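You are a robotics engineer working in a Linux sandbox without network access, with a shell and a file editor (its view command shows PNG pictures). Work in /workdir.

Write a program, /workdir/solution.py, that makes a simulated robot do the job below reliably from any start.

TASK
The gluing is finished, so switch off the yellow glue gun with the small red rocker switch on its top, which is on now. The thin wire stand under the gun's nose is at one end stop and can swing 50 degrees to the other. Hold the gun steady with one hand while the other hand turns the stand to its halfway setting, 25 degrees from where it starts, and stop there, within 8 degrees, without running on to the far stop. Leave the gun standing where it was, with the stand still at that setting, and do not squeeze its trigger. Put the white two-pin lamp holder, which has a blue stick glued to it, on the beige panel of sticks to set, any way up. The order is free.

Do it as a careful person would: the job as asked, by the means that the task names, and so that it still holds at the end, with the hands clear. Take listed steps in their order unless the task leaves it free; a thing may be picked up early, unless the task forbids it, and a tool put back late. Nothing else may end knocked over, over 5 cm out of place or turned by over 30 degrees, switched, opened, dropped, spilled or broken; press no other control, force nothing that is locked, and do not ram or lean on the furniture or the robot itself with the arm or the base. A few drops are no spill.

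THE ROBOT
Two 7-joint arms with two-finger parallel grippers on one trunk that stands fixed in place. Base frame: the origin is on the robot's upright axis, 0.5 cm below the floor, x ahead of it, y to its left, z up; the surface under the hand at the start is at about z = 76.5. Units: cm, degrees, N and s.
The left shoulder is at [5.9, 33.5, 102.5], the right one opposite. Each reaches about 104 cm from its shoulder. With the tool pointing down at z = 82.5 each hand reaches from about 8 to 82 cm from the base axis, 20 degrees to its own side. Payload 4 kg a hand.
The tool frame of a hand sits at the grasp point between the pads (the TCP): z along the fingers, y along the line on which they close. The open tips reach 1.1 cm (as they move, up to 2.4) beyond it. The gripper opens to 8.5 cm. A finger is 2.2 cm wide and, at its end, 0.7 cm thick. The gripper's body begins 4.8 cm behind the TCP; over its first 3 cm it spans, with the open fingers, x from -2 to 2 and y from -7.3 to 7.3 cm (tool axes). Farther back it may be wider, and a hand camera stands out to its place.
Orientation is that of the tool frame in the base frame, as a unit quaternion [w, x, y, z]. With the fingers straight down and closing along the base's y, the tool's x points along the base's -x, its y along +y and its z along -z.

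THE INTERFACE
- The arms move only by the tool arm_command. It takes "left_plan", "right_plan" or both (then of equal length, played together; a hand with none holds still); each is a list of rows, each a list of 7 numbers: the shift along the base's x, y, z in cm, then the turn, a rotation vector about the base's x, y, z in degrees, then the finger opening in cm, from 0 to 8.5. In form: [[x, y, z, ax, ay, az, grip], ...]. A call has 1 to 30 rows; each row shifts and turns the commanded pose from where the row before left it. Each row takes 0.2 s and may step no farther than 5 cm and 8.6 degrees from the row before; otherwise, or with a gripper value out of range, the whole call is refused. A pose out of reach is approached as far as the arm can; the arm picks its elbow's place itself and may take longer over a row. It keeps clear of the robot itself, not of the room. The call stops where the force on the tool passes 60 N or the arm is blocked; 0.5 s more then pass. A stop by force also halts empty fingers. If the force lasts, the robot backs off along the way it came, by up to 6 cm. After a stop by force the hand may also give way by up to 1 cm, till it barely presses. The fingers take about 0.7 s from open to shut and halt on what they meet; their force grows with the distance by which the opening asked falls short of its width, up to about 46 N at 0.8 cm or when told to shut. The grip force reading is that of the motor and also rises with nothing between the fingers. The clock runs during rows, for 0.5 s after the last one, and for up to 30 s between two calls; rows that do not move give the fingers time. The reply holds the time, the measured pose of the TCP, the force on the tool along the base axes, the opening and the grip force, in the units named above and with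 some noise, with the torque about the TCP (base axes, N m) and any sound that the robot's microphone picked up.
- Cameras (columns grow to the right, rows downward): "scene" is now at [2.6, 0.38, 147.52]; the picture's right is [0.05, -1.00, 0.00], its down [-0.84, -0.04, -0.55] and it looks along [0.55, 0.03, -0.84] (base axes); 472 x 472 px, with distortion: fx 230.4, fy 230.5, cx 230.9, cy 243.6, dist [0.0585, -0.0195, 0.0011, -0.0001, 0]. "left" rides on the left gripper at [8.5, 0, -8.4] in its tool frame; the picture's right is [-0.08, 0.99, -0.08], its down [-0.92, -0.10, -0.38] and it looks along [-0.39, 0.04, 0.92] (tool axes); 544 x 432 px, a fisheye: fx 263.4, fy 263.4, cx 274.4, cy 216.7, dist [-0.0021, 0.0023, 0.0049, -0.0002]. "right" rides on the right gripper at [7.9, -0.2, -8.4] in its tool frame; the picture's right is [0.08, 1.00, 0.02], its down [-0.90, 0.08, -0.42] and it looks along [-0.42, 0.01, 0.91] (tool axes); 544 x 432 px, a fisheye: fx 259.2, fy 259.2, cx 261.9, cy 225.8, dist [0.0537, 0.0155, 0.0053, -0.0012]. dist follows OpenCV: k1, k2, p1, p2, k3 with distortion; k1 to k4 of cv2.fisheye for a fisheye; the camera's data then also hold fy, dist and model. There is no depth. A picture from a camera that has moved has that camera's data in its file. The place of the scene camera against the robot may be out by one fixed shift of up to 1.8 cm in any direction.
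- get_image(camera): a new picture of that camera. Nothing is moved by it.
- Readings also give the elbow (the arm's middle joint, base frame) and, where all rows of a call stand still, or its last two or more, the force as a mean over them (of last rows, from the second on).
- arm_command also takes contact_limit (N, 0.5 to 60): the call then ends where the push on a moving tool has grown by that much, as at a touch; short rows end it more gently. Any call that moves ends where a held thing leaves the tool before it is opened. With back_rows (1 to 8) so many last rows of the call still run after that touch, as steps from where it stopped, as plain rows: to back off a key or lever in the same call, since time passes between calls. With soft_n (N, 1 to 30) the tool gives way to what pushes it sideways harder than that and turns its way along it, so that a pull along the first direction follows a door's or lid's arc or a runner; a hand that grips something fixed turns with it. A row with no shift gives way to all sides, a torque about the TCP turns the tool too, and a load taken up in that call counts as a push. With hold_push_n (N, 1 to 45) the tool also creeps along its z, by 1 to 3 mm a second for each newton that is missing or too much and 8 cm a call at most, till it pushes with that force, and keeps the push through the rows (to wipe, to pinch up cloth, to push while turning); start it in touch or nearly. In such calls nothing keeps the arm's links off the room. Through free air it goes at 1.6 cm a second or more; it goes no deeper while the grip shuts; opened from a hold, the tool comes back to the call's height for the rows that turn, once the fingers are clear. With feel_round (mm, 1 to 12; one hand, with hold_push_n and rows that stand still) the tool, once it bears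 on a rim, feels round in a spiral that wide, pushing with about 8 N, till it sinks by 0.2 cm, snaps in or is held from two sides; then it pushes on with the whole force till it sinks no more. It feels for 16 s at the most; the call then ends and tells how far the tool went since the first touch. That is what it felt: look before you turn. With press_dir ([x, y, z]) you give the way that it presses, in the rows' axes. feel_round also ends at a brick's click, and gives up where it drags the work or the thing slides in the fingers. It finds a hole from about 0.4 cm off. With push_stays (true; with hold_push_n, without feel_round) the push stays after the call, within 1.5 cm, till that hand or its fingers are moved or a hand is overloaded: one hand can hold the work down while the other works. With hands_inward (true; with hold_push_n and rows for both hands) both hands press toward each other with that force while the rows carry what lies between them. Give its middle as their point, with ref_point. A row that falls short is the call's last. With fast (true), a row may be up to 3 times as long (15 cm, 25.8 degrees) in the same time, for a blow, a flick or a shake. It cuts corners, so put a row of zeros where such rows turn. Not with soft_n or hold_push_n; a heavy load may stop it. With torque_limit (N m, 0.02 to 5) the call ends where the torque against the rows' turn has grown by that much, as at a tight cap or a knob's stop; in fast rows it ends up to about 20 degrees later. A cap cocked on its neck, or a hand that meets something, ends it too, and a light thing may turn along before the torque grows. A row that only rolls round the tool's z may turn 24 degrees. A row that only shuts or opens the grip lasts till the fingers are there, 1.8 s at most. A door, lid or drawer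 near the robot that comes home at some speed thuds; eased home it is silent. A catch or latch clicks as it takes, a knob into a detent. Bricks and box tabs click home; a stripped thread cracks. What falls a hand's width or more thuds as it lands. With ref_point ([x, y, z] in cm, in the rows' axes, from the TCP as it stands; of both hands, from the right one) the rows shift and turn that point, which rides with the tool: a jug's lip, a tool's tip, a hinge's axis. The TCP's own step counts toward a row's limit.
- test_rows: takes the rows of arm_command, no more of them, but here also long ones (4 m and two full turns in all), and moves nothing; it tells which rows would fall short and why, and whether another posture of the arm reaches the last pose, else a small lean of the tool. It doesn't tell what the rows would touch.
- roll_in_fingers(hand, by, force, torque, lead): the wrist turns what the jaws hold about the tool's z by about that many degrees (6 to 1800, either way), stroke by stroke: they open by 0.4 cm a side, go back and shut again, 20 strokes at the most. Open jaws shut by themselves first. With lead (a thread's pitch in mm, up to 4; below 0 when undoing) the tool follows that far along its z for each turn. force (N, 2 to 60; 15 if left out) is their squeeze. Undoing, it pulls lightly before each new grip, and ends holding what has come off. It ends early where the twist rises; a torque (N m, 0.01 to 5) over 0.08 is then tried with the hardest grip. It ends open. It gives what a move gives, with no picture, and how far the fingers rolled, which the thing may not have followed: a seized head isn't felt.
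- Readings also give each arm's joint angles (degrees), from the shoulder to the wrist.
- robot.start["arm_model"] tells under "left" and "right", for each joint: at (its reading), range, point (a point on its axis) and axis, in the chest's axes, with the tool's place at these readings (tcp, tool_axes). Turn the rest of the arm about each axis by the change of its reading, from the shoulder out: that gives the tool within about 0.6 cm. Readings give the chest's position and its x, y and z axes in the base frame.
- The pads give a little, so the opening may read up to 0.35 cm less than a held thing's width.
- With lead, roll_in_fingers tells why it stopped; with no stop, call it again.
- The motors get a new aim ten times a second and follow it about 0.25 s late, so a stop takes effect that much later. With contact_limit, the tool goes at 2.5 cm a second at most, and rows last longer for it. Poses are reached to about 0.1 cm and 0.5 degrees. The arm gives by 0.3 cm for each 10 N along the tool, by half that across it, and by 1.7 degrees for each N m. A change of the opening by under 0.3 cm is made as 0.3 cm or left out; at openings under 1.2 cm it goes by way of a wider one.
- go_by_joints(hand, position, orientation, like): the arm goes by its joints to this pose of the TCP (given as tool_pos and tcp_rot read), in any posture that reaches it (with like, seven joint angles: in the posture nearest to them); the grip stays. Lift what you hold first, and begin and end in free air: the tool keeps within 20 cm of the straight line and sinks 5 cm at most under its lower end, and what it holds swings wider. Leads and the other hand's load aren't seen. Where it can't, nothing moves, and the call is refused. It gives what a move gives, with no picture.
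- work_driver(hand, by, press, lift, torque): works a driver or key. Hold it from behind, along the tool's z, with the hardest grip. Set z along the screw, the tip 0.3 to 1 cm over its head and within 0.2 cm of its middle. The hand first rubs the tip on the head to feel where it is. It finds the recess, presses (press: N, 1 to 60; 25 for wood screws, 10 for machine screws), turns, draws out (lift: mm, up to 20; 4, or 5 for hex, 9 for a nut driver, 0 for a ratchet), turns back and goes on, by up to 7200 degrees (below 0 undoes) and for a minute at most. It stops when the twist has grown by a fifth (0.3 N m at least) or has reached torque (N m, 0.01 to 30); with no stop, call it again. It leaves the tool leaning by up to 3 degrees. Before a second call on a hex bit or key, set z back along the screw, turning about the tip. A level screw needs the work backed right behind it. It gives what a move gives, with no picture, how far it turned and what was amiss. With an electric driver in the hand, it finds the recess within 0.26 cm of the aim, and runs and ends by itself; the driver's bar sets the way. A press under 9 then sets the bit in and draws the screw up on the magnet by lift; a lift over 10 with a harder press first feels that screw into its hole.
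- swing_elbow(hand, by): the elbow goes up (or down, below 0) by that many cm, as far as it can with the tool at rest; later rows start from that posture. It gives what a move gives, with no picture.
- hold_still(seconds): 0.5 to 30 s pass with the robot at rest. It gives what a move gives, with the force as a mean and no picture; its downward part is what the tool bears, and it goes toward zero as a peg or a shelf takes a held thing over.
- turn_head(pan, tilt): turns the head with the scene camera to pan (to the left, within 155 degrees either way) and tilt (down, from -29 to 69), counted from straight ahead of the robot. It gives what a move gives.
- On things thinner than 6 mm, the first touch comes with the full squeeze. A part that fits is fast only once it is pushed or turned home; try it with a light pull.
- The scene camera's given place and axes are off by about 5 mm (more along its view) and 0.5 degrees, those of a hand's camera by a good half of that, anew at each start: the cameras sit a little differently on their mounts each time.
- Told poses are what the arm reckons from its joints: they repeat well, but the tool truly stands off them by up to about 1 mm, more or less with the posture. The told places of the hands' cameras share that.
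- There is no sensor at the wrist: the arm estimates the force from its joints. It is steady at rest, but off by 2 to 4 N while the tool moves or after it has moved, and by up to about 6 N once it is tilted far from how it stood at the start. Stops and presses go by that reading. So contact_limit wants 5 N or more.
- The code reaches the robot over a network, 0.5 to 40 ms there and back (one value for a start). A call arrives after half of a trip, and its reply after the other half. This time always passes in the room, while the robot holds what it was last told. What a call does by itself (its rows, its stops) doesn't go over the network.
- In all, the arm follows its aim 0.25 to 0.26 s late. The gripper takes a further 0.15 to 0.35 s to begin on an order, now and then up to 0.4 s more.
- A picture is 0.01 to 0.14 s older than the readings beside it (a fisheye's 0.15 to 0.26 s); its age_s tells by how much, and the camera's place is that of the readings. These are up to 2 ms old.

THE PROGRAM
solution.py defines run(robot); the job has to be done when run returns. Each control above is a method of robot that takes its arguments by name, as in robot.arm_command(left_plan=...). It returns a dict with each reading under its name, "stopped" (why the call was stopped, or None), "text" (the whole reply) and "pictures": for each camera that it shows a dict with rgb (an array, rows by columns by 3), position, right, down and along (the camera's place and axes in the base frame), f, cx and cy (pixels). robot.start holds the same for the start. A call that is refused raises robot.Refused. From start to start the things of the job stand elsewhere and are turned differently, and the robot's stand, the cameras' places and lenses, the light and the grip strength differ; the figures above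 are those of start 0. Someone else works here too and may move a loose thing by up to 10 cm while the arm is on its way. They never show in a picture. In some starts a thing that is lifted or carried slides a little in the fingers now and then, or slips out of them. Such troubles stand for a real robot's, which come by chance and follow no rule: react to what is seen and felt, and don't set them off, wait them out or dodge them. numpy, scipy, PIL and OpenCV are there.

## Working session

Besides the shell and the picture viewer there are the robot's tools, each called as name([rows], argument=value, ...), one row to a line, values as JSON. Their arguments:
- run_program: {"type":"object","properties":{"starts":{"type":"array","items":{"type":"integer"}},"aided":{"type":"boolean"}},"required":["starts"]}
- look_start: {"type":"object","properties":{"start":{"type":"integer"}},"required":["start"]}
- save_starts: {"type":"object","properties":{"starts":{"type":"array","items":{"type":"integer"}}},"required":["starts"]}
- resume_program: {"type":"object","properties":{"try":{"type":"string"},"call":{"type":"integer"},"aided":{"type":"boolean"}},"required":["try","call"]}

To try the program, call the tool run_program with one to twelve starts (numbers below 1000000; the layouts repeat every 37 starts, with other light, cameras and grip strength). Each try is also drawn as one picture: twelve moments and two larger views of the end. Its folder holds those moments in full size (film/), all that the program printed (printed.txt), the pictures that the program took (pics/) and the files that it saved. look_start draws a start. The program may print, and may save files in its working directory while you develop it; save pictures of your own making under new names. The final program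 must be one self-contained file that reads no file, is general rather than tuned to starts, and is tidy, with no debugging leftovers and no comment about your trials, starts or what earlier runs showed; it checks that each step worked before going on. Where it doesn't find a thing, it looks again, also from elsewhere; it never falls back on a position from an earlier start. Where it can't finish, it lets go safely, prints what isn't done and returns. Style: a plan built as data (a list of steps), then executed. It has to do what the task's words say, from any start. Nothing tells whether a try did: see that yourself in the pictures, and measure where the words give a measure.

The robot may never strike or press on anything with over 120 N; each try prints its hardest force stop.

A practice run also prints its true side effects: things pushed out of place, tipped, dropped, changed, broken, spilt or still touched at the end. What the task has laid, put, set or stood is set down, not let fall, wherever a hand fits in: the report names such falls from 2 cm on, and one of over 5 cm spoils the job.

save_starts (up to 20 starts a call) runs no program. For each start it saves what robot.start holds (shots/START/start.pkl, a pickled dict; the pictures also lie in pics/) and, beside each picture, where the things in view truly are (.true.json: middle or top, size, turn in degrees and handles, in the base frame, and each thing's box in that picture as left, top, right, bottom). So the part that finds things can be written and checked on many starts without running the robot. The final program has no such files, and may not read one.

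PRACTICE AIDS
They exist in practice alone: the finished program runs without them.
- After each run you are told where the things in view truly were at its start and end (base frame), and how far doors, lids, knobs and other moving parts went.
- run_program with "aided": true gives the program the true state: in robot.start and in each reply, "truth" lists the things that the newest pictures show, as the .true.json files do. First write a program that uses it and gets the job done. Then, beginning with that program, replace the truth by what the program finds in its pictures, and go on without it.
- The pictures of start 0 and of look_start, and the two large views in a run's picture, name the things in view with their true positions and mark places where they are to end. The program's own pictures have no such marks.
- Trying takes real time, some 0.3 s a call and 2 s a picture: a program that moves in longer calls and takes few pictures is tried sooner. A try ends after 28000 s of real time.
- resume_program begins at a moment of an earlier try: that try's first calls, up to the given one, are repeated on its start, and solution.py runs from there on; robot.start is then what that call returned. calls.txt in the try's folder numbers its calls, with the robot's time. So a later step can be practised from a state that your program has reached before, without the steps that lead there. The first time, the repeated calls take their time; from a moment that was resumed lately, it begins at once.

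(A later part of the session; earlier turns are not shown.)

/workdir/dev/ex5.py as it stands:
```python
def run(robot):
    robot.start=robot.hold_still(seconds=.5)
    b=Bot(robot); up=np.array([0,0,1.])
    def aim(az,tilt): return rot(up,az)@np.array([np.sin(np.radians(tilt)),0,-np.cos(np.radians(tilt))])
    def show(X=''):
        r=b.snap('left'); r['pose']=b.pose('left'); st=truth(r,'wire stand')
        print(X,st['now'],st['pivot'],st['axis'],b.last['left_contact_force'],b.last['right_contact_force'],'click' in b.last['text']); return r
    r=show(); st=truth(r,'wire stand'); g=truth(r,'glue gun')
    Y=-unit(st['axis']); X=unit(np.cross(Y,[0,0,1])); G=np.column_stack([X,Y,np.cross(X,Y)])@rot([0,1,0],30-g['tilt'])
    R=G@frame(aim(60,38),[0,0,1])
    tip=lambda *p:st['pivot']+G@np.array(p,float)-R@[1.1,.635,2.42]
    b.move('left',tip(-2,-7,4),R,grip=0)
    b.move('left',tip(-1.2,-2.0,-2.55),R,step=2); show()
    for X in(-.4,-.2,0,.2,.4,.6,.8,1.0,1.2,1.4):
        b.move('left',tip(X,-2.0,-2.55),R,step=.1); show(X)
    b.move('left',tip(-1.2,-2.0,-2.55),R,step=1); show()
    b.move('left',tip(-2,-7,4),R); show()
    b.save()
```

resume_program(try="runs/007_start2", call=42, aided=true)

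```text
start 2: the program ran to its end; ended at 81 s after 29 calls; force stops 0; side effects: gun is still touched; picture: runs/008_start2/film.png
truly, at the start (base frame, cm): glue gun middle [86.0, -8.1, 80.4], turned 87.0 degrees; wire stand middle [86.4, -1.5, 77.8], turned to 0.0 degrees (shut 0.0, open 50.0); lamp holder middle [78.2, 15.4, 79.3], turned 164.0 degrees; stick panel middle [48.2, -12.9, 76.8], turned 157.0 degrees; lid middle [46.4, -34.6, 97.6], turned 12.0 degrees; stick lamp shade middle [44.0, 27.7, 81.0], turned -26.0 degrees; water bottle middle [46.4, -34.6, 87.2], turned 12.0 degrees; popsicle stick middle [54.0, 1.4, 76.7], turned -146.0 degrees; popsicle stick middle [62.6, -13.0, 76.7], turned 62.0 degrees; popsicle stick middle [65.2, -3.5, 76.7], turned 146.0 degrees; hot glue stick middle [63.8, -28.1, 77.5], turned -86.0 degrees; hot glue stick middle [65.5, -28.1, 77.5], turned -84.0 degrees; refill tray middle [66.4, -28.0, 77.4], turned -85.0 degrees; hot glue stick middle [67.3, -28.1, 77.5], turned -86.0 degrees; popsicle stick middle [69.1, -18.0, 76.7], turned -14.0 degrees; hot glue stick middle [68.9, -27.6, 77.5], turned -84.0 degrees
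truly, at the end (base frame, cm): glue gun switch middle [86.1, -7.7, 89.2], turned to 10.0 degrees (shut -10.0, open 10.0); glue gun middle [86.5, -8.2, 80.8], turned 81.0 degrees; wire stand middle [87.1, -3.5, 78.9], turned to 41.3 degrees (shut 0.0, open 50.0); lamp holder middle [78.2, 15.4, 79.3], turned 164.0 degrees; stick panel middle [48.2, -12.9, 76.8], turned 157.0 degrees; glue gun trigger middle [86.3, -8.8, 82.2], turned to -0.0 degrees (shut 0.0, open 20.0); hot glue stick middle [85.6, -12.0, 89.1], turned 81.0 degrees; first table socket switch middle [97.6, -18.1, 80.3], turned to -10.0 degrees (shut -10.0, open 10.0); popsicle stick middle [76.6, 11.0, 76.7], turned 175.0 degrees; drip card middle [89.6, -1.7, 76.8], its own corners [[76.8, -1.8, 76.6], [85.4, -13.8, 76.6], [102.5, -1.6, 76.6], [93.9, 10.4, 76.6]], 100% lying open; square-ended popsicle stick middle [78.8, 17.0, 79.4], turned -2.0 degrees; second table socket switch middle [98.3, -25.6, 80.3], turned to -10.0 degrees (shut -10.0, open 10.0); popsicle stick middle [69.1, -18.0, 76.7], turned -14.0 degrees; popsicle stick middle [65.2, -3.5, 76.7], turned 146.0 degrees; hot glue stick middle [68.9, -27.6, 77.5], turned -84.0 degrees; third table socket switch middle [99.0, -33.0, 80.3], turned to -10.0 degrees (shut -10.0, open 10.0)
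truly, parts that move: wire stand turns from 0 (shut) to 50 (open) degrees: 0 at the start, 0 to 41.3 on the way, 41.3 at the end; beige peg jaw turns from 0 (shut) to 19 (open) degrees: -0 at the start, -0 to -0 on the way, -0 at the end; brown peg jaw turns from 0 (shut) to 19 (open) degrees: -0 at the start, -0 to -0 on the way, -0 at the end; glue gun trigger turns from 0 (shut) to 20 (open) degrees: -0 at the start, -0 to -0 on the way, -0 at the end; first table socket switch turns from -10 (shut) to 10 (open) degrees: -10 at the start, -10 to -10 on the way, -10 at the end; second table socket switch turns from -10 (shut) to 10 (open) degrees: -10 at the start, -10 to -10 on the way, -10 at the end; third table socket switch turns from -10 (shut) to 10 (open) degrees: -10 at the start, -10 to -10 on the way, -10 at the end; glue gun switch turns from -10 (shut) to 10 (open) degrees: 10 at the start, 10 to 10 on the way, 10 at the end
 0.0 [87.1, -1.9, 81.3] [-0.99, 0.11, -0.05] [-1.4, -0.3, -0.7] [0.4, 0.9, 0.3] False
 0.0 [87.1, -1.9, 81.3] [-0.99, 0.11, -0.05] [-1.2, 1.7, -0.4] [0.6, 0.8, 0.2] False
-0.4 0.0 [87.1, -1.9, 81.3] [-0.99, 0.11, -0.05] [-0.9, 1.1, 0.4] [0.7, 0.7, 0.1] False
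-0.2 0.1 [87.1, -1.9, 81.2] [-0.99, 0.11, -0.05] [-0.9, 1.4, 1.4] [0.8, 0.5, 0.0] False
0 2.3 [87.1, -1.9, 81.2] [-0.99, 0.11, -0.05] [-1.0, 2.2, 0.0] [1.2, -0.2, 0.0] False
0.2 6.7 [87.2, -1.9, 81.2] [-0.99, 0.12, -0.05] [-0.9, 2.4, -0.2] [1.4, -0.3, 0.1] False
0.4 11.8 [87.2, -1.9, 81.2] [-0.99, 0.12, -0.05] [-0.4, 3.2, -1.3] [1.0, 0.0, -0.1] False
0.6 17.4 [87.2, -1.9, 81.2] [-0.99, 0.12, -0.05] [-0.5, 4.7, -2.8] [1.4, -0.3, -0.1] False
0.8 25.4 [87.2, -1.9, 81.1] [-0.99, 0.12, -0.05] [-2.0, 4.1, -0.2] [1.2, 0.3, -0.2] False
1.0 28.0 [87.2, -1.9, 81.2] [-0.99, 0.12, -0.05] [-1.6, 3.8, -1.3] [1.3, 0.2, 0.4] False
1.2 35.1 [87.2, -1.9, 81.2] [-0.99, 0.12, -0.05] [-0.7, 2.3, -1.1] [1.7, 0.0, 0.0] False
1.4 41.2 [87.2, -1.9, 81.2] [-0.99, 0.12, -0.05] [-1.2, 3.6, -1.2] [1.8, 0.0, 0.1] False
 41.3 [87.2, -1.9, 81.2] [-0.99, 0.12, -0.05] [-0.8, 0.6, 0.2] [1.7, 1.5, 0.4] False
 41.3 [87.2, -1.9, 81.2] [-0.99, 0.12, -0.05] [-1.3, 1.4, -0.3] [1.3, 1.3, 0.6] False
```

```bash
cd /workdir
(cat dev/lib0.py dev/ex4.py; echo FULL=False) > solution.py
```

```text
(no output)
```

run_program(starts=[7,21,13,36,26,18,3,16,6,35], aided=true)

```text
start 7: the program ran to its end; ended at 55 s after 34 calls; force stops 0; side effects: none; picture: runs/009_start7/film.png
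truly, at the start (base frame, cm): glue gun middle [83.4, -13.0, 80.0], turned 77.0 degrees; wire stand middle [84.9, -6.6, 77.4], turned to 0.0 degrees (shut 0.0, open 50.0); lamp holder middle [78.1, 11.3, 78.9], turned 170.0 degrees; stick panel middle [45.4, -11.2, 76.4], turned 107.0 degrees; lid middle [68.2, -0.8, 97.2], turned -72.0 degrees; stick lamp shade middle [54.0, 28.1, 80.6], turned -138.0 degrees; water bottle middle [68.2, -0.9, 86.8], turned -72.0 degrees; popsicle stick middle [60.3, 3.5, 76.3], turned -161.0 degrees; popsicle stick middle [62.4, -1.6, 76.3], turned 152.0 degrees; popsicle stick middle [51.8, -18.8, 76.3], turned 20.0 degrees; square-ended popsicle stick middle [78.5, 12.9, 79.0], turned 4.0 degrees; hot glue stick middle [58.1, -28.8, 77.1], turned -96.0 degrees; wooden peg middle [47.5, -42.2, 76.7], turned -80.0 degrees; hot glue stick middle [59.7, -29.1, 77.1], turned -94.0 degrees; beige peg jaw middle [48.3, -41.8, 76.7], turned to -0.0 degrees (shut 0.0, open 19.0); popsicle stick middle [78.4, 7.5, 76.3], turned 170.0 degrees
truly, at the end (base frame, cm): glue gun middle [83.4, -13.0, 80.0], turned 77.0 degrees; wire stand middle [84.9, -6.6, 77.4], turned to 0.0 degrees (shut 0.0, open 50.0); lamp holder middle [78.1, 11.3, 78.9], turned 170.0 degrees; stick panel middle [45.4, -11.2, 76.4], turned 107.0 degrees; lid middle [68.2, -0.8, 97.2], turned -72.0 degrees; hot glue stick middle [82.7, -16.6, 88.4], turned 77.0 degrees; second table socket switch middle [92.4, -32.4, 79.9], turned to -10.0 degrees (shut -10.0, open 10.0); first table socket switch middle [93.0, -24.9, 79.9], turned to -10.0 degrees (shut -10.0, open 10.0); glue gun trigger middle [83.3, -13.6, 81.5], turned to -0.0 degrees (shut 0.0, open 20.0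); water bottle middle [68.2, -0.9, 86.8], turned -72.0 degrees; third table socket switch middle [91.8, -39.9, 79.9], turned to -10.0 degrees (shut -10.0, open 10.0); hot glue stick middle [63.1, -29.2, 77.1], turned -94.0 degrees; glue gun cord middle [81.0, -46.7, 78.1]; glue gun plug middle [96.8, -40.3, 81.0], turned -95.0 degrees; hot glue stick middle [61.4, -29.5, 77.1], turned -96.0 degrees; refill tray middle [60.6, -29.2, 77.0], turned -95.0 degrees
truly, parts that move: wire stand turns from 0 (shut) to 50 (open) degrees: 0 at the start, 0 to 0 on the way, 0 at the end; beige peg jaw turns from 0 (shut) to 19 (open) degrees: -0 at the start, -0 to -0 on the way, -0 at the end; brown peg jaw turns from 0 (shut) to 19 (open) degrees: -0 at the start, -0 to -0 on the way, -0 at the end; glue gun switch turns from -10 (shut) to 10 (open) degrees: 10 at the start, 10 to 10 on the way, 10 at the end; glue gun trigger turns from 0 (shut) to 20 (open) degrees: -0 at the start, -0 to -0 on the way, -0 at the end; first table socket switch turns from -10 (shut) to 10 (open) degrees: -10 at the start, -10 to -10 on the way, -10 at the end; second table socket switch turns from -10 (shut) to 10 (open) degrees: -10 at the start, -10 to -10 on the way, -10 at the end; third table socket switch turns from -10 (shut) to 10 (open) degrees: -10 at the start, -10 to -10 on the way, -10 at the end

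start 21: the program ran to its end; ended at 53 s after 34 calls; force stops 0; side effects: none; picture: runs/009_start21/film.png
truly, at the start (base frame, cm): glue gun middle [84.0, -10.2, 80.0], turned 84.0 degrees; wire stand middle [84.7, -3.6, 77.4], turned to 0.0 degrees (shut 0.0, open 50.0); lamp holder middle [76.4, 13.0, 78.9], turned 167.0 degrees; stick panel middle [37.2, 1.0, 76.4], turned -109.0 degrees; bead jar lid middle [60.3, 15.6, 85.1], turned -79.0 degrees; stick lamp shade middle [44.4, 20.9, 80.6], turned -31.0 degrees; bead jar middle [60.3, 15.6, 80.8], turned -79.0 degrees; popsicle stick middle [56.6, 1.2, 76.3], turned -164.0 degrees; stick offcut middle [64.6, 34.8, 76.3], turned -9.0 degrees; square-ended popsicle stick middle [76.9, 14.5, 79.0], turned 1.0 degrees; popsicle stick middle [74.9, 8.8, 76.3], turned 180.0 degrees; popsicle stick middle [69.6, -1.8, 76.3], turned -136.0 degrees; popsicle stick middle [58.8, 44.0, 76.3], turned 0.0 degrees; popsicle stick middle [59.6, -12.1, 76.3], turned 46.0 degrees; hot glue stick middle [61.2, -29.4, 77.1], turned -88.0 degrees; hot glue stick middle [62.9, -29.5, 77.1], turned -86.0 degrees
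truly, at the end (base frame, cm): glue gun middle [84.0, -10.2, 80.0], turned 84.0 degrees; wire stand middle [84.7, -3.6, 77.4], turned to 0.0 degrees (shut 0.0, open 50.0); lamp holder middle [76.4, 13.0, 78.9], turned 167.0 degrees; stick panel middle [37.2, 1.0, 76.4], turned -109.0 degrees; hot glue stick middle [83.8, -13.9, 88.4], turned 84.0 degrees; glue gun trigger middle [84.0, -10.8, 81.5], turned to -0.0 degrees (shut 0.0, open 20.0); second table socket switch middle [95.7, -28.2, 79.9], turned to -10.0 degrees (shut -10.0, open 10.0); first table socket switch middle [95.3, -20.7, 79.9], turned to -10.0 degrees (shut -10.0, open 10.0); hot glue stick middle [66.3, -29.1, 77.1], turned -86.0 degrees; third table socket switch middle [96.1, -35.6, 79.9], turned to -10.0 degrees (shut -10.0, open 10.0); hot glue stick middle [64.6, -29.6, 77.1], turned -88.0 degrees; popsicle stick middle [66.4, -18.8, 76.3], turned -6.0 degrees; glue gun cord middle [84.5, -43.4, 78.1]; refill tray middle [63.8, -29.4, 77.0], turned -87.0 degrees; hot glue stick middle [62.9, -29.5, 77.1], turned -86.0 degrees; glue gun plug middle [101.2, -35.4, 81.0], turned -87.0 degrees
truly, parts that move: wire stand turns from 0 (shut) to 50 (open) degrees: 0 at the start, 0 to 0 on the way, 0 at the end; beige peg jaw turns from 0 (shut) to 19 (open) degrees: -0 at the start, -0 to -0 on the way, -0 at the end; brown peg jaw turns from 0 (shut) to 19 (open) degrees: -0 at the start, -0 to -0 on the way, -0 at the end; glue gun switch turns from -10 (shut) to 10 (open) degrees: 10 at the start, 10 to 10 on the way, 10 at the end; glue gun trigger turns from 0 (shut) to 20 (open) degrees: -0 at the start, -0 to -0 on the way, -0 at the end; first table socket switch turns from -10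 (shut) to 10 (open) degrees: -10 at the start, -10 to -10 on the way, -10 at the end; second table socket switch turns from -10 (shut) to 10 (open) degrees: -10 at the start, -10 to -10 on the way, -10 at the end; third table socket switch turns from -10 (shut) to 10 (open) degrees: -10 at the start, -10 to -10 on the way, -10 at the end

start 13: the program ran to its end; ended at 56 s after 34 calls; force stops 0; side effects: none; picture: runs/009_start13/film.png
truly, at the start (base frame, cm): glue gun middle [83.0, -9.0, 80.5], turned 79.0 degrees; wire stand middle [84.3, -2.5, 78.0], turned to 0.0 degrees (shut 0.0, open 50.0); lamp holder middle [76.6, 13.9, 79.5], turned 172.0 degrees; stick panel middle [37.8, 9.5, 76.9], turned -44.0 degrees; lid middle [57.1, 13.7, 97.7], turned -63.0 degrees; water bottle middle [57.1, 13.7, 87.4], turned -63.0 degrees; stick lamp shade middle [44.0, 29.4, 81.1], turned -120.0 degrees; popsicle stick middle [55.1, 5.0, 76.8], turned 156.0 degrees; popsicle stick middle [54.1, -6.6, 76.8], turned 11.0 degrees; popsicle stick middle [57.8, -14.5, 76.8], turned 14.0 degrees; hot glue stick middle [58.6, -26.1, 77.6], turned -93.0 degrees; hot glue stick middle [60.3, -26.3, 77.6], turned -91.0 degrees; hot glue stick middle [62.0, -26.6, 77.6], turned -93.0 degrees; refill tray middle [61.2, -26.4, 77.5], turned -92.0 degrees; hot glue stick middle [63.7, -26.2, 77.6], turned -91.0 degrees; popsicle stick middle [64.1, -2.0, 76.8], turned -126.0 degrees
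truly, at the end (base frame, cm): glue gun middle [83.0, -9.0, 80.5], turned 79.0 degrees; wire stand middle [84.3, -2.5, 78.0], turned to 0.0 degrees (shut 0.0, open 50.0); lamp holder middle [76.6, 13.9, 79.5], turned 172.0 degrees; stick panel middle [37.8, 9.5, 76.9], turned -44.0 degrees; hot glue stick middle [82.5, -12.6, 89.0], turned 79.0 degrees; second table socket switch middle [93.0, -27.9, 80.4], turned to -10.0 degrees (shut -10.0, open 10.0); first table socket switch middle [93.3, -20.4, 80.4], turned to -10.0 degrees (shut -10.0, open 10.0); glue gun trigger middle [82.9, -9.6, 82.0], turned to -0.0 degrees (shut 0.0, open 20.0); third table socket switch middle [92.8, -35.4, 80.4], turned to -10.0 degrees (shut -10.0, open 10.0); hot glue stick middle [63.7, -26.2, 77.6], turned -91.0 degrees; glue gun cord middle [82.7, -43.2, 78.7]; glue gun plug middle [97.9, -35.6, 81.6], turned -92.0 degrees; hot glue stick middle [62.0, -26.6, 77.6], turned -93.0 degrees; refill tray middle [61.2, -26.4, 77.5], turned -92.0 degrees; hot glue stick middle [60.3, -26.3, 77.6], turned -91.0 degrees; lid middle [57.1, 13.7, 97.7], turned -63.0 degrees
truly, parts that move: wire stand turns from 0 (shut) to 50 (open) degrees: 0 at the start, 0 to 0 on the way, 0 at the end; beige peg jaw turns from 0 (shut) to 19 (open) degrees: -0 at the start, -0 to -0 on the way, -0 at the end; brown peg jaw turns from 0 (shut) to 19 (open) degrees: -0 at the start, -0 to -0 on the way, -0 at the end; glue gun switch turns from -10 (shut) to 10 (open) degrees: 10 at the start, 10 to 10 on the way, 10 at the end; glue gun trigger turns from 0 (shut) to 20 (open) degrees: -0 at the start, -0 to -0 on the way, -0 at the end; first table socket switch turns from -10 (shut) to 10 (open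) degrees: -10 at the start, -10 to -10 on the way, -10 at the end; second table socket switch turns from -10 (shut) to 10 (open) degrees: -10 at the start, -10 to -10 on the way, -10 at the end; third table socket switch turns from -10 (shut) to 10 (open) degrees: -10 at the start, -10 to -10 on the way, -10 at the end

start 36: the program ran to its end; ended at 48 s after 34 calls; force stops 0; side effects: none; picture: runs/009_start36/film.png
truly, at the start (base frame, cm): glue gun middle [77.3, -17.6, 80.6], turned 80.0 degrees; lamp holder middle [70.1, 6.8, 79.6], turned 156.0 degrees; stick panel middle [28.7, -13.9, 77.0], turned -158.0 degrees; stick lamp shade middle [40.3, 13.0, 81.2], turned -32.0 degrees; lid middle [66.3, 21.6, 97.8], turned -173.0 degrees; hot glue stick middle [52.8, -34.7, 77.7], turned -93.0 degrees; hot glue stick middle [54.5, -35.0, 77.7], turned -91.0 degrees; hot glue stick middle [56.2, -35.2, 77.7], turned -93.0 degrees; refill tray middle [55.4, -35.0, 77.6], turned -92.0 degrees; hot glue stick middle [57.9, -34.9, 77.7], turned -91.0 degrees; popsicle stick middle [51.6, -24.4, 76.9], turned 13.0 degrees; popsicle stick middle [54.4, -21.2, 76.9], turned -14.0 degrees; beige peg jaw middle [50.9, -52.8, 77.3], turned to -0.0 degrees (shut 0.0, open 19.0); wooden peg middle [50.0, -53.0, 77.3], turned -93.0 degrees; water bottle middle [66.3, 21.6, 87.5], turned -173.0 degrees; wooden peg middle [53.6, -55.1, 77.3], turned -92.0 degrees
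truly, at the end (base frame, cm): glue gun middle [77.3, -17.6, 80.6], turned 80.0 degrees; wire stand middle [78.5, -11.1, 78.1], turned to 0.0 degrees (shut 0.0, open 50.0); lamp holder middle [70.1, 6.8, 79.6], turned 156.0 degrees; stick panel middle [28.7, -13.9, 77.0], turned -158.0 degrees; hot glue stick middle [76.8, -21.2, 89.1], turned 80.0 degrees; second table socket switch middle [87.3, -36.5, 80.5], turned to -10.0 degrees (shut -10.0, open 10.0); first table socket switch middle [87.5, -29.0, 80.5], turned to -10.0 degrees (shut -10.0, open 10.0); glue gun trigger middle [77.2, -18.2, 82.1], turned to -0.0 degrees (shut 0.0, open 20.0); third table socket switch middle [87.1, -44.0, 80.5], turned to -10.0 degrees (shut -10.0, open 10.0); hot glue stick middle [57.9, -34.9, 77.7], turned -91.0 degrees; glue gun plug middle [92.2, -44.1, 81.7], turned -92.0 degrees; glue gun cord middle [76.7, -52.4, 78.8]; hot glue stick middle [56.2, -35.2, 77.7], turned -93.0 degrees; refill tray middle [55.4, -35.0, 77.6], turned -92.0 degrees; hot glue stick middle [54.5, -35.0, 77.7], turned -91.0 degrees; drip card middle [81.6, -11.7, 76.9], its own corners [[68.8, -10.3, 76.8], [75.9, -23.3, 76.9], [94.3, -13.2, 76.8], [87.2, -0.2, 76.8]], 100% lying open
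truly, parts that move: beige peg jaw turns from 0 (shut) to 19 (open) degrees: -0 at the start, -0 to -0 on the way, -0 at the end; brown peg jaw turns from 0 (shut) to 19 (open) degrees: -0 at the start, -0 to -0 on the way, -0 at the end; glue gun switch turns from -10 (shut) to 10 (open) degrees: 10 at the start, 10 to 10 on the way, 10 at the end; wire stand turns from 0 (shut) to 50 (open) degrees: 0 at the start, 0 to 0 on the way, 0 at the end; glue gun trigger turns from 0 (shut) to 20 (open) degrees: -0 at the start, -0 to -0 on the way, -0 at the end; first table socket switch turns from -10 (shut) to 10 (open) degrees: -10 at the start, -10 to -10 on the way, -10 at the end; second table socket switch turns from -10 (shut) to 10 (open) degrees: -10 at the start, -10 to -10 on the way, -10 at the end; third table socket switch turns from -10 (shut) to 10 (open) degrees: -10 at the start, -10 to -10 on the way, -10 at the end

start 26: the program ran to its end; ended at 53 s after 34 calls; force stops 0; side effects: none; picture: runs/009_start26/film.png
truly, at the start (base frame, cm): glue gun middle [80.6, -14.7, 79.7], turned 74.0 degrees; lamp holder middle [76.5, 9.7, 78.7], turned 161.0 degrees; stick panel middle [33.2, -6.5, 76.1], turned 138.0 degrees; lid middle [58.8, 18.8, 96.9], turned -72.0 degrees; water bottle middle [58.8, 18.8, 86.6], turned -72.0 degrees; stick lamp shade middle [49.7, 29.8, 80.3], turned -40.0 degrees; hot glue stick middle [54.9, -29.7, 76.9], turned -98.0 degrees; hot glue stick middle [56.6, -30.1, 76.9], turned -96.0 degrees; hot glue stick middle [58.2, -30.5, 76.9], turned -98.0 degrees; refill tray middle [57.5, -30.2, 76.7], turned -97.0 degrees; wooden peg middle [43.6, -43.5, 76.4], turned -115.0 degrees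; beige peg jaw middle [44.5, -43.6, 76.4], turned to -0.0 degrees (shut 0.0, open 19.0); hot glue stick middle [60.0, -30.3, 76.9], turned -96.0 degrees; popsicle stick middle [53.8, -20.1, 76.0], turned 20.0 degrees; wooden peg middle [49.0, -49.6, 76.4], turned -121.0 degrees; popsicle stick middle [62.5, -21.6, 76.0], turned -11.0 degrees
truly, at the end (base frame, cm): glue gun middle [80.6, -14.7, 79.7], turned 74.0 degrees; wire stand middle [82.5, -8.4, 77.2], turned to 0.0 degrees (shut 0.0, open 50.0); lamp holder middle [76.5, 9.7, 78.7], turned 161.0 degrees; stick panel middle [33.2, -6.5, 76.1], turned 138.0 degrees; hot glue stick middle [79.6, -18.2, 88.2], turned 74.0 degrees; second table socket switch middle [89.1, -34.4, 79.7], turned to -10.0 degrees (shut -10.0, open 10.0); first table socket switch middle [90.0, -27.0, 79.7], turned to -10.0 degrees (shut -10.0, open 10.0); glue gun trigger middle [80.5, -15.3, 81.2], turned to -0.0 degrees (shut 0.0, open 20.0); third table socket switch middle [88.2, -41.9, 79.7], turned to -10.0 degrees (shut -10.0, open 10.0); hot glue stick middle [60.0, -30.3, 76.9], turned -96.0 degrees; popsicle stick middle [62.5, -21.6, 76.0], turned -11.0 degrees; glue gun cord middle [77.3, -48.7, 77.9]; hot glue stick middle [58.2, -30.5, 76.9], turned -98.0 degrees; glue gun plug middle [93.3, -42.5, 80.8], turned -97.0 degrees; refill tray middle [57.5, -30.2, 76.7], turned -97.0 degrees; hot glue stick middle [56.6, -30.1, 76.9], turned -96.0 degrees
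truly, parts that move: beige peg jaw turns from 0 (shut) to 19 (open) degrees: -0 at the start, -0 to -0 on the way, -0 at the end; brown peg jaw turns from 0 (shut) to 19 (open) degrees: -0 at the start, -0 to -0 on the way, -0 at the end; glue gun switch turns from -10 (shut) to 10 (open) degrees: 10 at the start, 10 to 10 on the way, 10 at the end; wire stand turns from 0 (shut) to 50 (open) degrees: 0 at the start, 0 to 0 on the way, 0 at the end; glue gun trigger turns from 0 (shut) to 20 (open) degrees: -0 at the start, -0 to -0 on the way, -0 at the end; first table socket switch turns from -10 (shut) to 10 (open) degrees: -10 at the start, -10 to -10 on the way, -10 at the end; second table socket switch turns from -10 (shut) to 10 (open) degrees: -10 at the start, -10 to -10 on the way, -10 at the end; third table socket switch turns from -10 (shut) to 10 (open) degrees: -10 at the start, -10 to -10 on the way, -10 at the end

start 18: the program ran to its end; ended at 53 s after 34 calls; force stops 0; side effects: none; picture: runs/009_start18/film.png
truly, at the start (base frame, cm): glue gun middle [84.5, -16.7, 79.3], turned 75.0 degrees; wire stand middle [86.2, -10.3, 76.8], turned to 0.0 degrees (shut 0.0, open 50.0); lamp holder middle [79.8, 8.9, 78.3], turned 143.0 degrees; stick panel middle [46.8, 7.0, 75.7], turned -89.0 degrees; stick lamp shade middle [53.4, 26.8, 79.9], turned -79.0 degrees; bead jar lid middle [69.2, 1.0, 84.4], turned 132.0 degrees; popsicle stick middle [55.1, -18.9, 75.6], turned -8.0 degrees; hot glue stick middle [58.8, -31.8, 76.5], turned -97.0 degrees; popsicle stick middle [59.8, -1.2, 75.6], turned -100.0 degrees; hot glue stick middle [60.5, -32.2, 76.5], turned -95.0 degrees; bead jar middle [69.2, 1.0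, 80.2], turned 132.0 degrees; refill tray middle [61.3, -32.3, 76.3], turned -96.0 degrees; hot glue stick middle [62.1, -32.6, 76.5], turned -97.0 degrees; hot glue stick middle [63.9, -32.4, 76.5], turned -95.0 degrees; popsicle stick middle [66.3, -22.6, 75.6], turned -6.0 degrees; popsicle stick middle [65.8, -8.1, 75.6], turned 177.0 degrees
truly, at the end (base frame, cm): glue gun middle [84.5, -16.7, 79.3], turned 75.0 degrees; wire stand middle [86.2, -10.3, 76.8], turned to 0.0 degrees (shut 0.0, open 50.0); lamp holder middle [79.8, 8.9, 78.3], turned 143.0 degrees; stick panel middle [46.8, 7.0, 75.7], turned -89.0 degrees; hot glue stick middle [83.6, -20.2, 87.8], turned 75.0 degrees; second table socket switch middle [93.0, -36.3, 79.3], turned to -10.0 degrees (shut -10.0, open 10.0); first table socket switch middle [93.8, -28.8, 79.3], turned to -10.0 degrees (shut -10.0, open 10.0); glue gun trigger middle [84.3, -17.3, 80.8], turned to -0.0 degrees (shut 0.0, open 20.0); third table socket switch middle [92.2, -43.7, 79.3], turned to -10.0 degrees (shut -10.0, open 10.0); bead jar lid middle [69.2, 1.0, 84.4], turned 132.0 degrees; hot glue stick middle [63.9, -32.4, 76.5], turned -95.0 degrees; glue gun cord middle [77.3, -49.2, 77.5]; popsicle stick middle [66.3, -22.6, 75.6], turned -6.0 degrees; hot glue stick middle [62.1, -32.6, 76.5], turned -97.0 degrees; glue gun plug middle [97.3, -44.3, 80.4], turned -96.0 degrees; refill tray middle [61.3, -32.3, 76.3], turned -96.0 degrees
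truly, parts that move: wire stand turns from 0 (shut) to 50 (open) degrees: 0 at the start, 0 to 0 on the way, 0 at the end; beige peg jaw turns from 0 (shut) to 19 (open) degrees: -0 at the start, -0 to -0 on the way, -0 at the end; brown peg jaw turns from 0 (shut) to 19 (open) degrees: -0 at the start, -0 to -0 on the way, -0 at the end; glue gun switch turns from -10 (shut) to 10 (open) degrees: 10 at the start, 10 to 10 on the way, 10 at the end; glue gun trigger turns from 0 (shut) to 20 (open) degrees: -0 at the start, -0 to -0 on the way, -0 at the end; first table socket switch turns from -10 (shut) to 10 (open) degrees: -10 at the start, -10 to -10 on the way, -10 at the end; second table socket switch turns from -10 (shut) to 10 (open) degrees: -10 at the start, -10 to -10 on the way, -10 at the end; third table socket switch turns from -10 (shut) to 10 (open) degrees: -10 at the start, -10 to -10 on the way, -10 at the end
left [ 79.8   8.9 100.3] err [ 0.45 -4.62 -0.29] 18.44 F [-0.1, 0.6, -0.4] w 8.51 J [19.8, 68.4, -32.7, 2.9, 30.9, 88.2, 53.5]

start 3: the program ran to its end; ended at 53 s after 34 calls; force stops 0; side effects: none; picture: runs/009_start3/film.png
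truly, at the start (base frame, cm): glue gun middle [81.9, -5.5, 80.2], turned 87.0 degrees; lamp holder middle [74.4, 16.1, 79.1], turned 161.0 degrees; stick panel middle [41.7, -15.3, 76.6], turned -142.0 degrees; lid middle [55.8, 14.4, 97.4], turned 48.0 degrees; water bottle middle [55.8, 14.4, 87.0], turned 48.0 degrees; bead jar lid middle [53.6, -33.0, 85.3], turned -168.0 degrees; stick lamp shade middle [41.4, 29.1, 80.8], turned -98.0 degrees; bead jar middle [53.6, -33.0, 81.0], turned -168.0 degrees; popsicle stick middle [60.4, 7.6, 76.5], turned -152.0 degrees; hot glue stick middle [60.1, -25.8, 77.3], turned -85.0 degrees; hot glue stick middle [61.8, -25.8, 77.3], turned -83.0 degrees; popsicle stick middle [56.8, -17.1, 76.5], turned 42.0 degrees; hot glue stick middle [63.5, -25.8, 77.3], turned -85.0 degrees; refill tray middle [62.7, -25.7, 77.2], turned -84.0 degrees; hot glue stick middle [65.2, -25.2, 77.3], turned -83.0 degrees; square-ended popsicle stick middle [75.1, 17.7, 79.2], turned -5.0 degrees
truly, at the end (base frame, cm): glue gun middle [81.9, -5.5, 80.2], turned 87.0 degrees; wire stand middle [82.2, 1.1, 77.6], turned to 0.0 degrees (shut 0.0, open 50.0); lamp holder middle [74.4, 16.1, 79.1], turned 161.0 degrees; stick panel middle [41.7, -15.3, 76.6], turned -142.0 degrees; hot glue stick middle [81.9, -9.1, 88.7], turned 87.0 degrees; glue gun trigger middle [81.9, -6.1, 81.7], turned to -0.0 degrees (shut 0.0, open 20.0); second table socket switch middle [94.5, -22.8, 80.1], turned to -10.0 degrees (shut -10.0, open 10.0); first table socket switch middle [93.7, -15.3, 80.1], turned to -10.0 degrees (shut -10.0, open 10.0); hot glue stick middle [65.2, -25.2, 77.3], turned -83.0 degrees; third table socket switch middle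 [95.3, -30.2, 80.1], turned to -10.0 degrees (shut -10.0, open 10.0); hot glue stick middle [63.5, -25.8, 77.3], turned -85.0 degrees; glue gun cord middle [86.5, -38.3, 78.3]; refill tray middle [62.7, -25.7, 77.2], turned -84.0 degrees; lid middle [55.8, 14.4, 97.4], turned 48.0 degrees; hot glue stick middle [61.8, -25.8, 77.3], turned -83.0 degrees; glue gun plug middle [100.3, -29.7, 81.2], turned -84.0 degrees
truly, parts that move: brown peg jaw turns from 0 (shut) to 19 (open) degrees: -0 at the start, -0 to -0 on the way, -0 at the end; beige peg jaw turns from 0 (shut) to 19 (open) degrees: -0 at the start, -0 to -0 on the way, -0 at the end; glue gun switch turns from -10 (shut) to 10 (open) degrees: 10 at the start, 10 to 10 on the way, 10 at the end; wire stand turns from 0 (shut) to 50 (open) degrees: 0 at the start, 0 to 0 on the way, 0 at the end; glue gun trigger turns from 0 (shut) to 20 (open) degrees: -0 at the start, -0 to -0 on the way, -0 at the end; first table socket switch turns from -10 (shut) to 10 (open) degrees: -10 at the start, -10 to -10 on the way, -10 at the end; second table socket switch turns from -10 (shut) to 10 (open) degrees: -10 at the start, -10 to -10 on the way, -10 at the end; third table socket switch turns from -10 (shut) to 10 (open) degrees: -10 at the start, -10 to -10 on the way, -10 at the end

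start 16: the program ran to its end; ended at 55 s after 34 calls; force stops 0; side effects: none; picture: runs/009_start16/film.png
truly, at the start (base frame, cm): glue gun switch middle [79.0, -9.5, 87.4], turned to 10.0 degrees (shut -10.0, open 10.0); glue gun middle [78.7, -10.2, 78.9], turned 82.0 degrees; wire stand middle [79.6, -3.6, 76.3], turned to 0.0 degrees (shut 0.0, open 50.0); lamp holder middle [70.0, 12.7, 77.9], turned 168.0 degrees; stick panel middle [26.7, -10.5, 75.3], turned -70.0 degrees; lid middle [59.6, 2.5, 96.1], turned -87.0 degrees; hot glue stick middle [55.0, -28.3, 76.0], turned -90.0 degrees; hot glue stick middle [56.7, -28.4, 76.0], turned -88.0 degrees; hot glue stick middle [58.4, -28.6, 76.0], turned -90.0 degrees; refill tray middle [57.6, -28.4, 75.9], turned -89.0 degrees; popsicle stick middle [58.7, -17.8, 75.2], turned 3.0 degrees; hot glue stick middle [60.1, -28.2, 76.0], turned -88.0 degrees; stick lamp shade middle [46.7, 24.9, 79.5], turned -148.0 degrees; popsicle stick middle [52.9, -9.2, 75.2], turned 36.0 degrees; water bottle middle [59.6, 2.5, 85.8], turned -87.0 degrees; hot glue stick middle [78.3, -13.8, 87.4], turned 82.0 degrees
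truly, at the end (base frame, cm): glue gun middle [78.7, -10.2, 78.9], turned 82.0 degrees; wire stand middle [79.6, -3.6, 76.3], turned to 0.0 degrees (shut 0.0, open 50.0); lamp holder middle [70.0, 12.7, 77.9], turned 168.0 degrees; stick panel middle [26.7, -10.5, 75.3], turned -70.0 degrees; hot glue stick middle [78.3, -13.8, 87.4], turned 82.0 degrees; lid middle [59.6, 2.5, 96.1], turned -87.0 degrees; second table socket switch middle [89.5, -28.6, 78.8], turned to -10.0 degrees (shut -10.0, open 10.0); first table socket switch middle [89.4, -21.1, 78.8], turned to -10.0 degrees (shut -10.0, open 10.0); glue gun trigger middle [78.6, -10.8, 80.4], turned to -0.0 degrees (shut 0.0, open 20.0); third table socket switch middle [89.6, -36.1, 78.8], turned to -10.0 degrees (shut -10.0, open 10.0); glue gun cord middle [77.4, -42.8, 77.1]; water bottle middle [59.6, 2.5, 85.8], turned -87.0 degrees; hot glue stick middle [60.1, -28.2, 76.0], turned -88.0 degrees; glue gun plug middle [94.6, -36.1, 80.0], turned -89.0 degrees; hot glue stick middle [58.4, -28.6, 76.0], turned -90.0 degrees; refill tray middle [57.6, -28.4, 75.9], turned -89.0 degrees
truly, parts that move: glue gun switch turns from -10 (shut) to 10 (open) degrees: 10 at the start, 10 to 10 on the way, 10 at the end; wire stand turns from 0 (shut) to 50 (open) degrees: 0 at the start, 0 to 0 on the way, 0 at the end; beige peg jaw turns from 0 (shut) to 19 (open) degrees: -0 at the start, -0 to -0 on the way, -0 at the end; brown peg jaw turns from 0 (shut) to 19 (open) degrees: -0 at the start, -0 to -0 on the way, -0 at the end; glue gun trigger turns from 0 (shut) to 20 (open) degrees: -0 at the start, -0 to -0 on the way, -0 at the end; first table socket switch turns from -10 (shut) to 10 (open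) degrees: -10 at the start, -10 to -10 on the way, -10 at the end; second table socket switch turns from -10 (shut) to 10 (open) degrees: -10 at the start, -10 to -10 on the way, -10 at the end; third table socket switch turns from -10 (shut) to 10 (open) degrees: -10 at the start, -10 to -10 on the way, -10 at the end

start 6: the program ran to its end; ended at 54 s after 34 calls; force stops 0; side effects: none; picture: runs/009_start6/film.png
truly, at the start (base frame, cm): glue gun switch middle [79.4, -16.7, 87.6], turned to 10.0 degrees (shut -10.0, open 10.0); glue gun middle [79.1, -17.4, 79.1], turned 78.0 degrees; wire stand middle [80.5, -10.9, 76.6], turned to 0.0 degrees (shut 0.0, open 50.0); lamp holder middle [72.1, 7.2, 78.1], turned 144.0 degrees; stick panel middle [41.2, -12.0, 75.5], turned 148.0 degrees; bead jar lid middle [57.0, 10.5, 84.2], turned -54.0 degrees; bead jar middle [57.0, 10.5, 80.0], turned -54.0 degrees; lid middle [71.9, 26.0, 96.3], turned 131.0 degrees; stick lamp shade middle [40.7, 15.1, 79.7], turned -107.0 degrees; water bottle middle [71.9, 26.0, 86.0], turned 131.0 degrees; square-ended popsicle stick middle [73.1, 8.5, 78.1], turned -22.0 degrees; popsicle stick middle [52.4, -5.6, 75.4], turned -97.0 degrees; popsicle stick middle [73.6, 3.0, 75.4], turned 171.0 degrees; hot glue stick middle [54.2, -33.8, 76.2], turned -94.0 degrees; stick offcut middle [64.1, 32.7, 75.4], turned -103.0 degrees; hot glue stick middle [55.8, -34.1, 76.2], turned -92.0 degrees
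truly, at the end (base frame, cm): glue gun middle [79.1, -17.4, 79.1], turned 78.0 degrees; wire stand middle [80.5, -10.9, 76.6], turned to 0.0 degrees (shut 0.0, open 50.0); lamp holder middle [72.1, 7.2, 78.1], turned 144.0 degrees; stick panel middle [41.2, -12.0, 75.5], turned 148.0 degrees; hot glue stick middle [78.4, -21.0, 87.6], turned 78.0 degrees; second table socket switch middle [88.6, -36.5, 79.0], turned to -10.0 degrees (shut -10.0, open 10.0); first table socket switch middle [89.0, -29.1, 79.0], turned to -10.0 degrees (shut -10.0, open 10.0); glue gun trigger middle [79.0, -18.0, 80.6], turned to -0.0 degrees (shut 0.0, open 20.0); third table socket switch middle [88.1, -44.0, 79.0], turned to -10.0 degrees (shut -10.0, open 10.0); glue gun cord middle [77.3, -50.6, 77.3]; hot glue stick middle [59.3, -34.1, 76.2], turned -92.0 degrees; glue gun plug middle [93.2, -44.3, 80.2], turned -93.0 degrees; hot glue stick middle [57.5, -34.4, 76.2], turned -94.0 degrees; refill tray middle [56.7, -34.2, 76.1], turned -93.0 degrees; hot glue stick middle [55.8, -34.1, 76.2], turned -92.0 degrees; drip card middle [83.5, -11.7, 75.4], its own corners [[70.8, -9.8, 75.3], [77.5, -23.0, 75.4], [96.3, -13.5, 75.3], [89.5, -0.3, 75.3]], 100% lying open
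truly, parts that move: glue gun switch turns from -10 (shut) to 10 (open) degrees: 10 at the start, 10 to 10 on the way, 10 at the end; wire stand turns from 0 (shut) to 50 (open) degrees: 0 at the start, 0 to 0 on the way, 0 at the end; glue gun trigger turns from 0 (shut) to 20 (open) degrees: -0 at the start, -0 to -0 on the way, -0 at the end; first table socket switch turns from -10 (shut) to 10 (open) degrees: -10 at the start, -10 to -10 on the way, -10 at the end; beige peg jaw turns from 0 (shut) to 19 (open) degrees: -0 at the start, -0 to -0 on the way, -0 at the end; brown peg jaw turns from 0 (shut) to 19 (open) degrees: -0 at the start, -0 to -0 on the way, -0 at the end; second table socket switch turns from -10 (shut) to 10 (open) degrees: -10 at the start, -10 to -10 on the way, -10 at the end; third table socket switch turns from -10 (shut) to 10 (open) degrees: -10 at the start, -10 to -10 on the way, -10 at the end

start 35: the program ran to its end; ended at 55 s after 34 calls; force stops 0; side effects: none; picture: runs/009_start35/film.png
truly, at the start (base frame, cm): glue gun switch middle [83.9, -10.4, 89.3], turned to 10.0 degrees (shut -10.0, open 10.0); glue gun middle [83.7, -11.1, 80.8], turned 85.0 degrees; wire stand middle [84.3, -4.6, 78.2], turned to 0.0 degrees (shut 0.0, open 50.0); lamp holder middle [73.2, 12.3, 79.7], turned 162.0 degrees; stick panel middle [37.2, -21.1, 77.2], turned -64.0 degrees; stick lamp shade middle [41.4, 17.2, 81.4], turned -84.0 degrees; popsicle stick middle [57.2, -18.1, 77.1], turned 13.0 degrees; hot glue stick middle [61.1, -30.6, 77.9], turned -87.0 degrees; hot glue stick middle [62.8, -30.7, 77.9], turned -85.0 degrees; hot glue stick middle [64.5, -30.8, 77.9], turned -87.0 degrees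; refill tray middle [63.7, -30.6, 77.8], turned -86.0 degrees; popsicle stick middle [64.7, -20.3, 77.1], turned -17.0 degrees; hot glue stick middle [66.2, -30.3, 77.9], turned -85.0 degrees; popsicle stick middle [55.7, 3.4, 77.1], turned 177.0 degrees; wooden peg middle [57.9, -43.4, 77.5], turned -115.0 degrees; beige peg jaw middle [58.8, -43.5, 77.5], turned to -0.0 degrees (shut 0.0, open 19.0)
truly, at the end (base frame, cm): glue gun middle [83.7, -11.1, 80.8], turned 85.0 degrees; wire stand middle [84.3, -4.6, 78.2], turned to 0.0 degrees (shut 0.0, open 50.0); lamp holder middle [73.2, 12.3, 79.7], turned 162.0 degrees; stick panel middle [37.2, -21.1, 77.2], turned -64.0 degrees; hot glue stick middle [83.5, -14.8, 89.3], turned 85.0 degrees; glue gun trigger middle [83.7, -11.7, 82.3], turned to -0.0 degrees (shut 0.0, open 20.0); second table socket switch middle [95.6, -28.9, 80.7], turned to -10.0 degrees (shut -10.0, open 10.0); first table socket switch middle [95.1, -21.4, 80.7], turned to -10.0 degrees (shut -10.0, open 10.0); hot glue stick middle [66.2, -30.3, 77.9], turned -85.0 degrees; third table socket switch middle [96.1, -36.4, 80.7], turned to -10.0 degrees (shut -10.0, open 10.0); hot glue stick middle [64.5, -30.8, 77.9], turned -87.0 degrees; glue gun cord middle [83.7, -44.4, 79.0]; refill tray middle [63.7, -30.6, 77.8], turned -86.0 degrees; popsicle stick middle [64.7, -20.3, 77.1], turned -17.0 degrees; hot glue stick middle [62.8, -30.7, 77.9], turned -85.0 degrees; hot glue stick middle [61.1, -30.6, 77.9], turned -87.0 degrees
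truly, parts that move: glue gun switch turns from -10 (shut) to 10 (open) degrees: 10 at the start, 10 to 10 on the way, 10 at the end; wire stand turns from 0 (shut) to 50 (open) degrees: 0 at the start, 0 to 0 on the way, 0 at the end; beige peg jaw turns from 0 (shut) to 19 (open) degrees: -0 at the start, -0 to -0 on the way, -0 at the end; brown peg jaw turns from 0 (shut) to 19 (open) degrees: -0 at the start, -0 to -0 on the way, -0 at the end; glue gun trigger turns from 0 (shut) to 20 (open) degrees: -0 at the start, -0 to -0 on the way, -0 at the end; first table socket switch turns from -10 (shut) to 10 (open) degrees: -10 at the start, -10 to -10 on the way, -10 at the end; second table socket switch turns from -10 (shut) to 10 (open) degrees: -10 at the start, -10 to -10 on the way, -10 at the end; third table socket switch turns from -10 (shut) to 10 (open) degrees: -10 at the start, -10 to -10 on the way, -10 at the end
```

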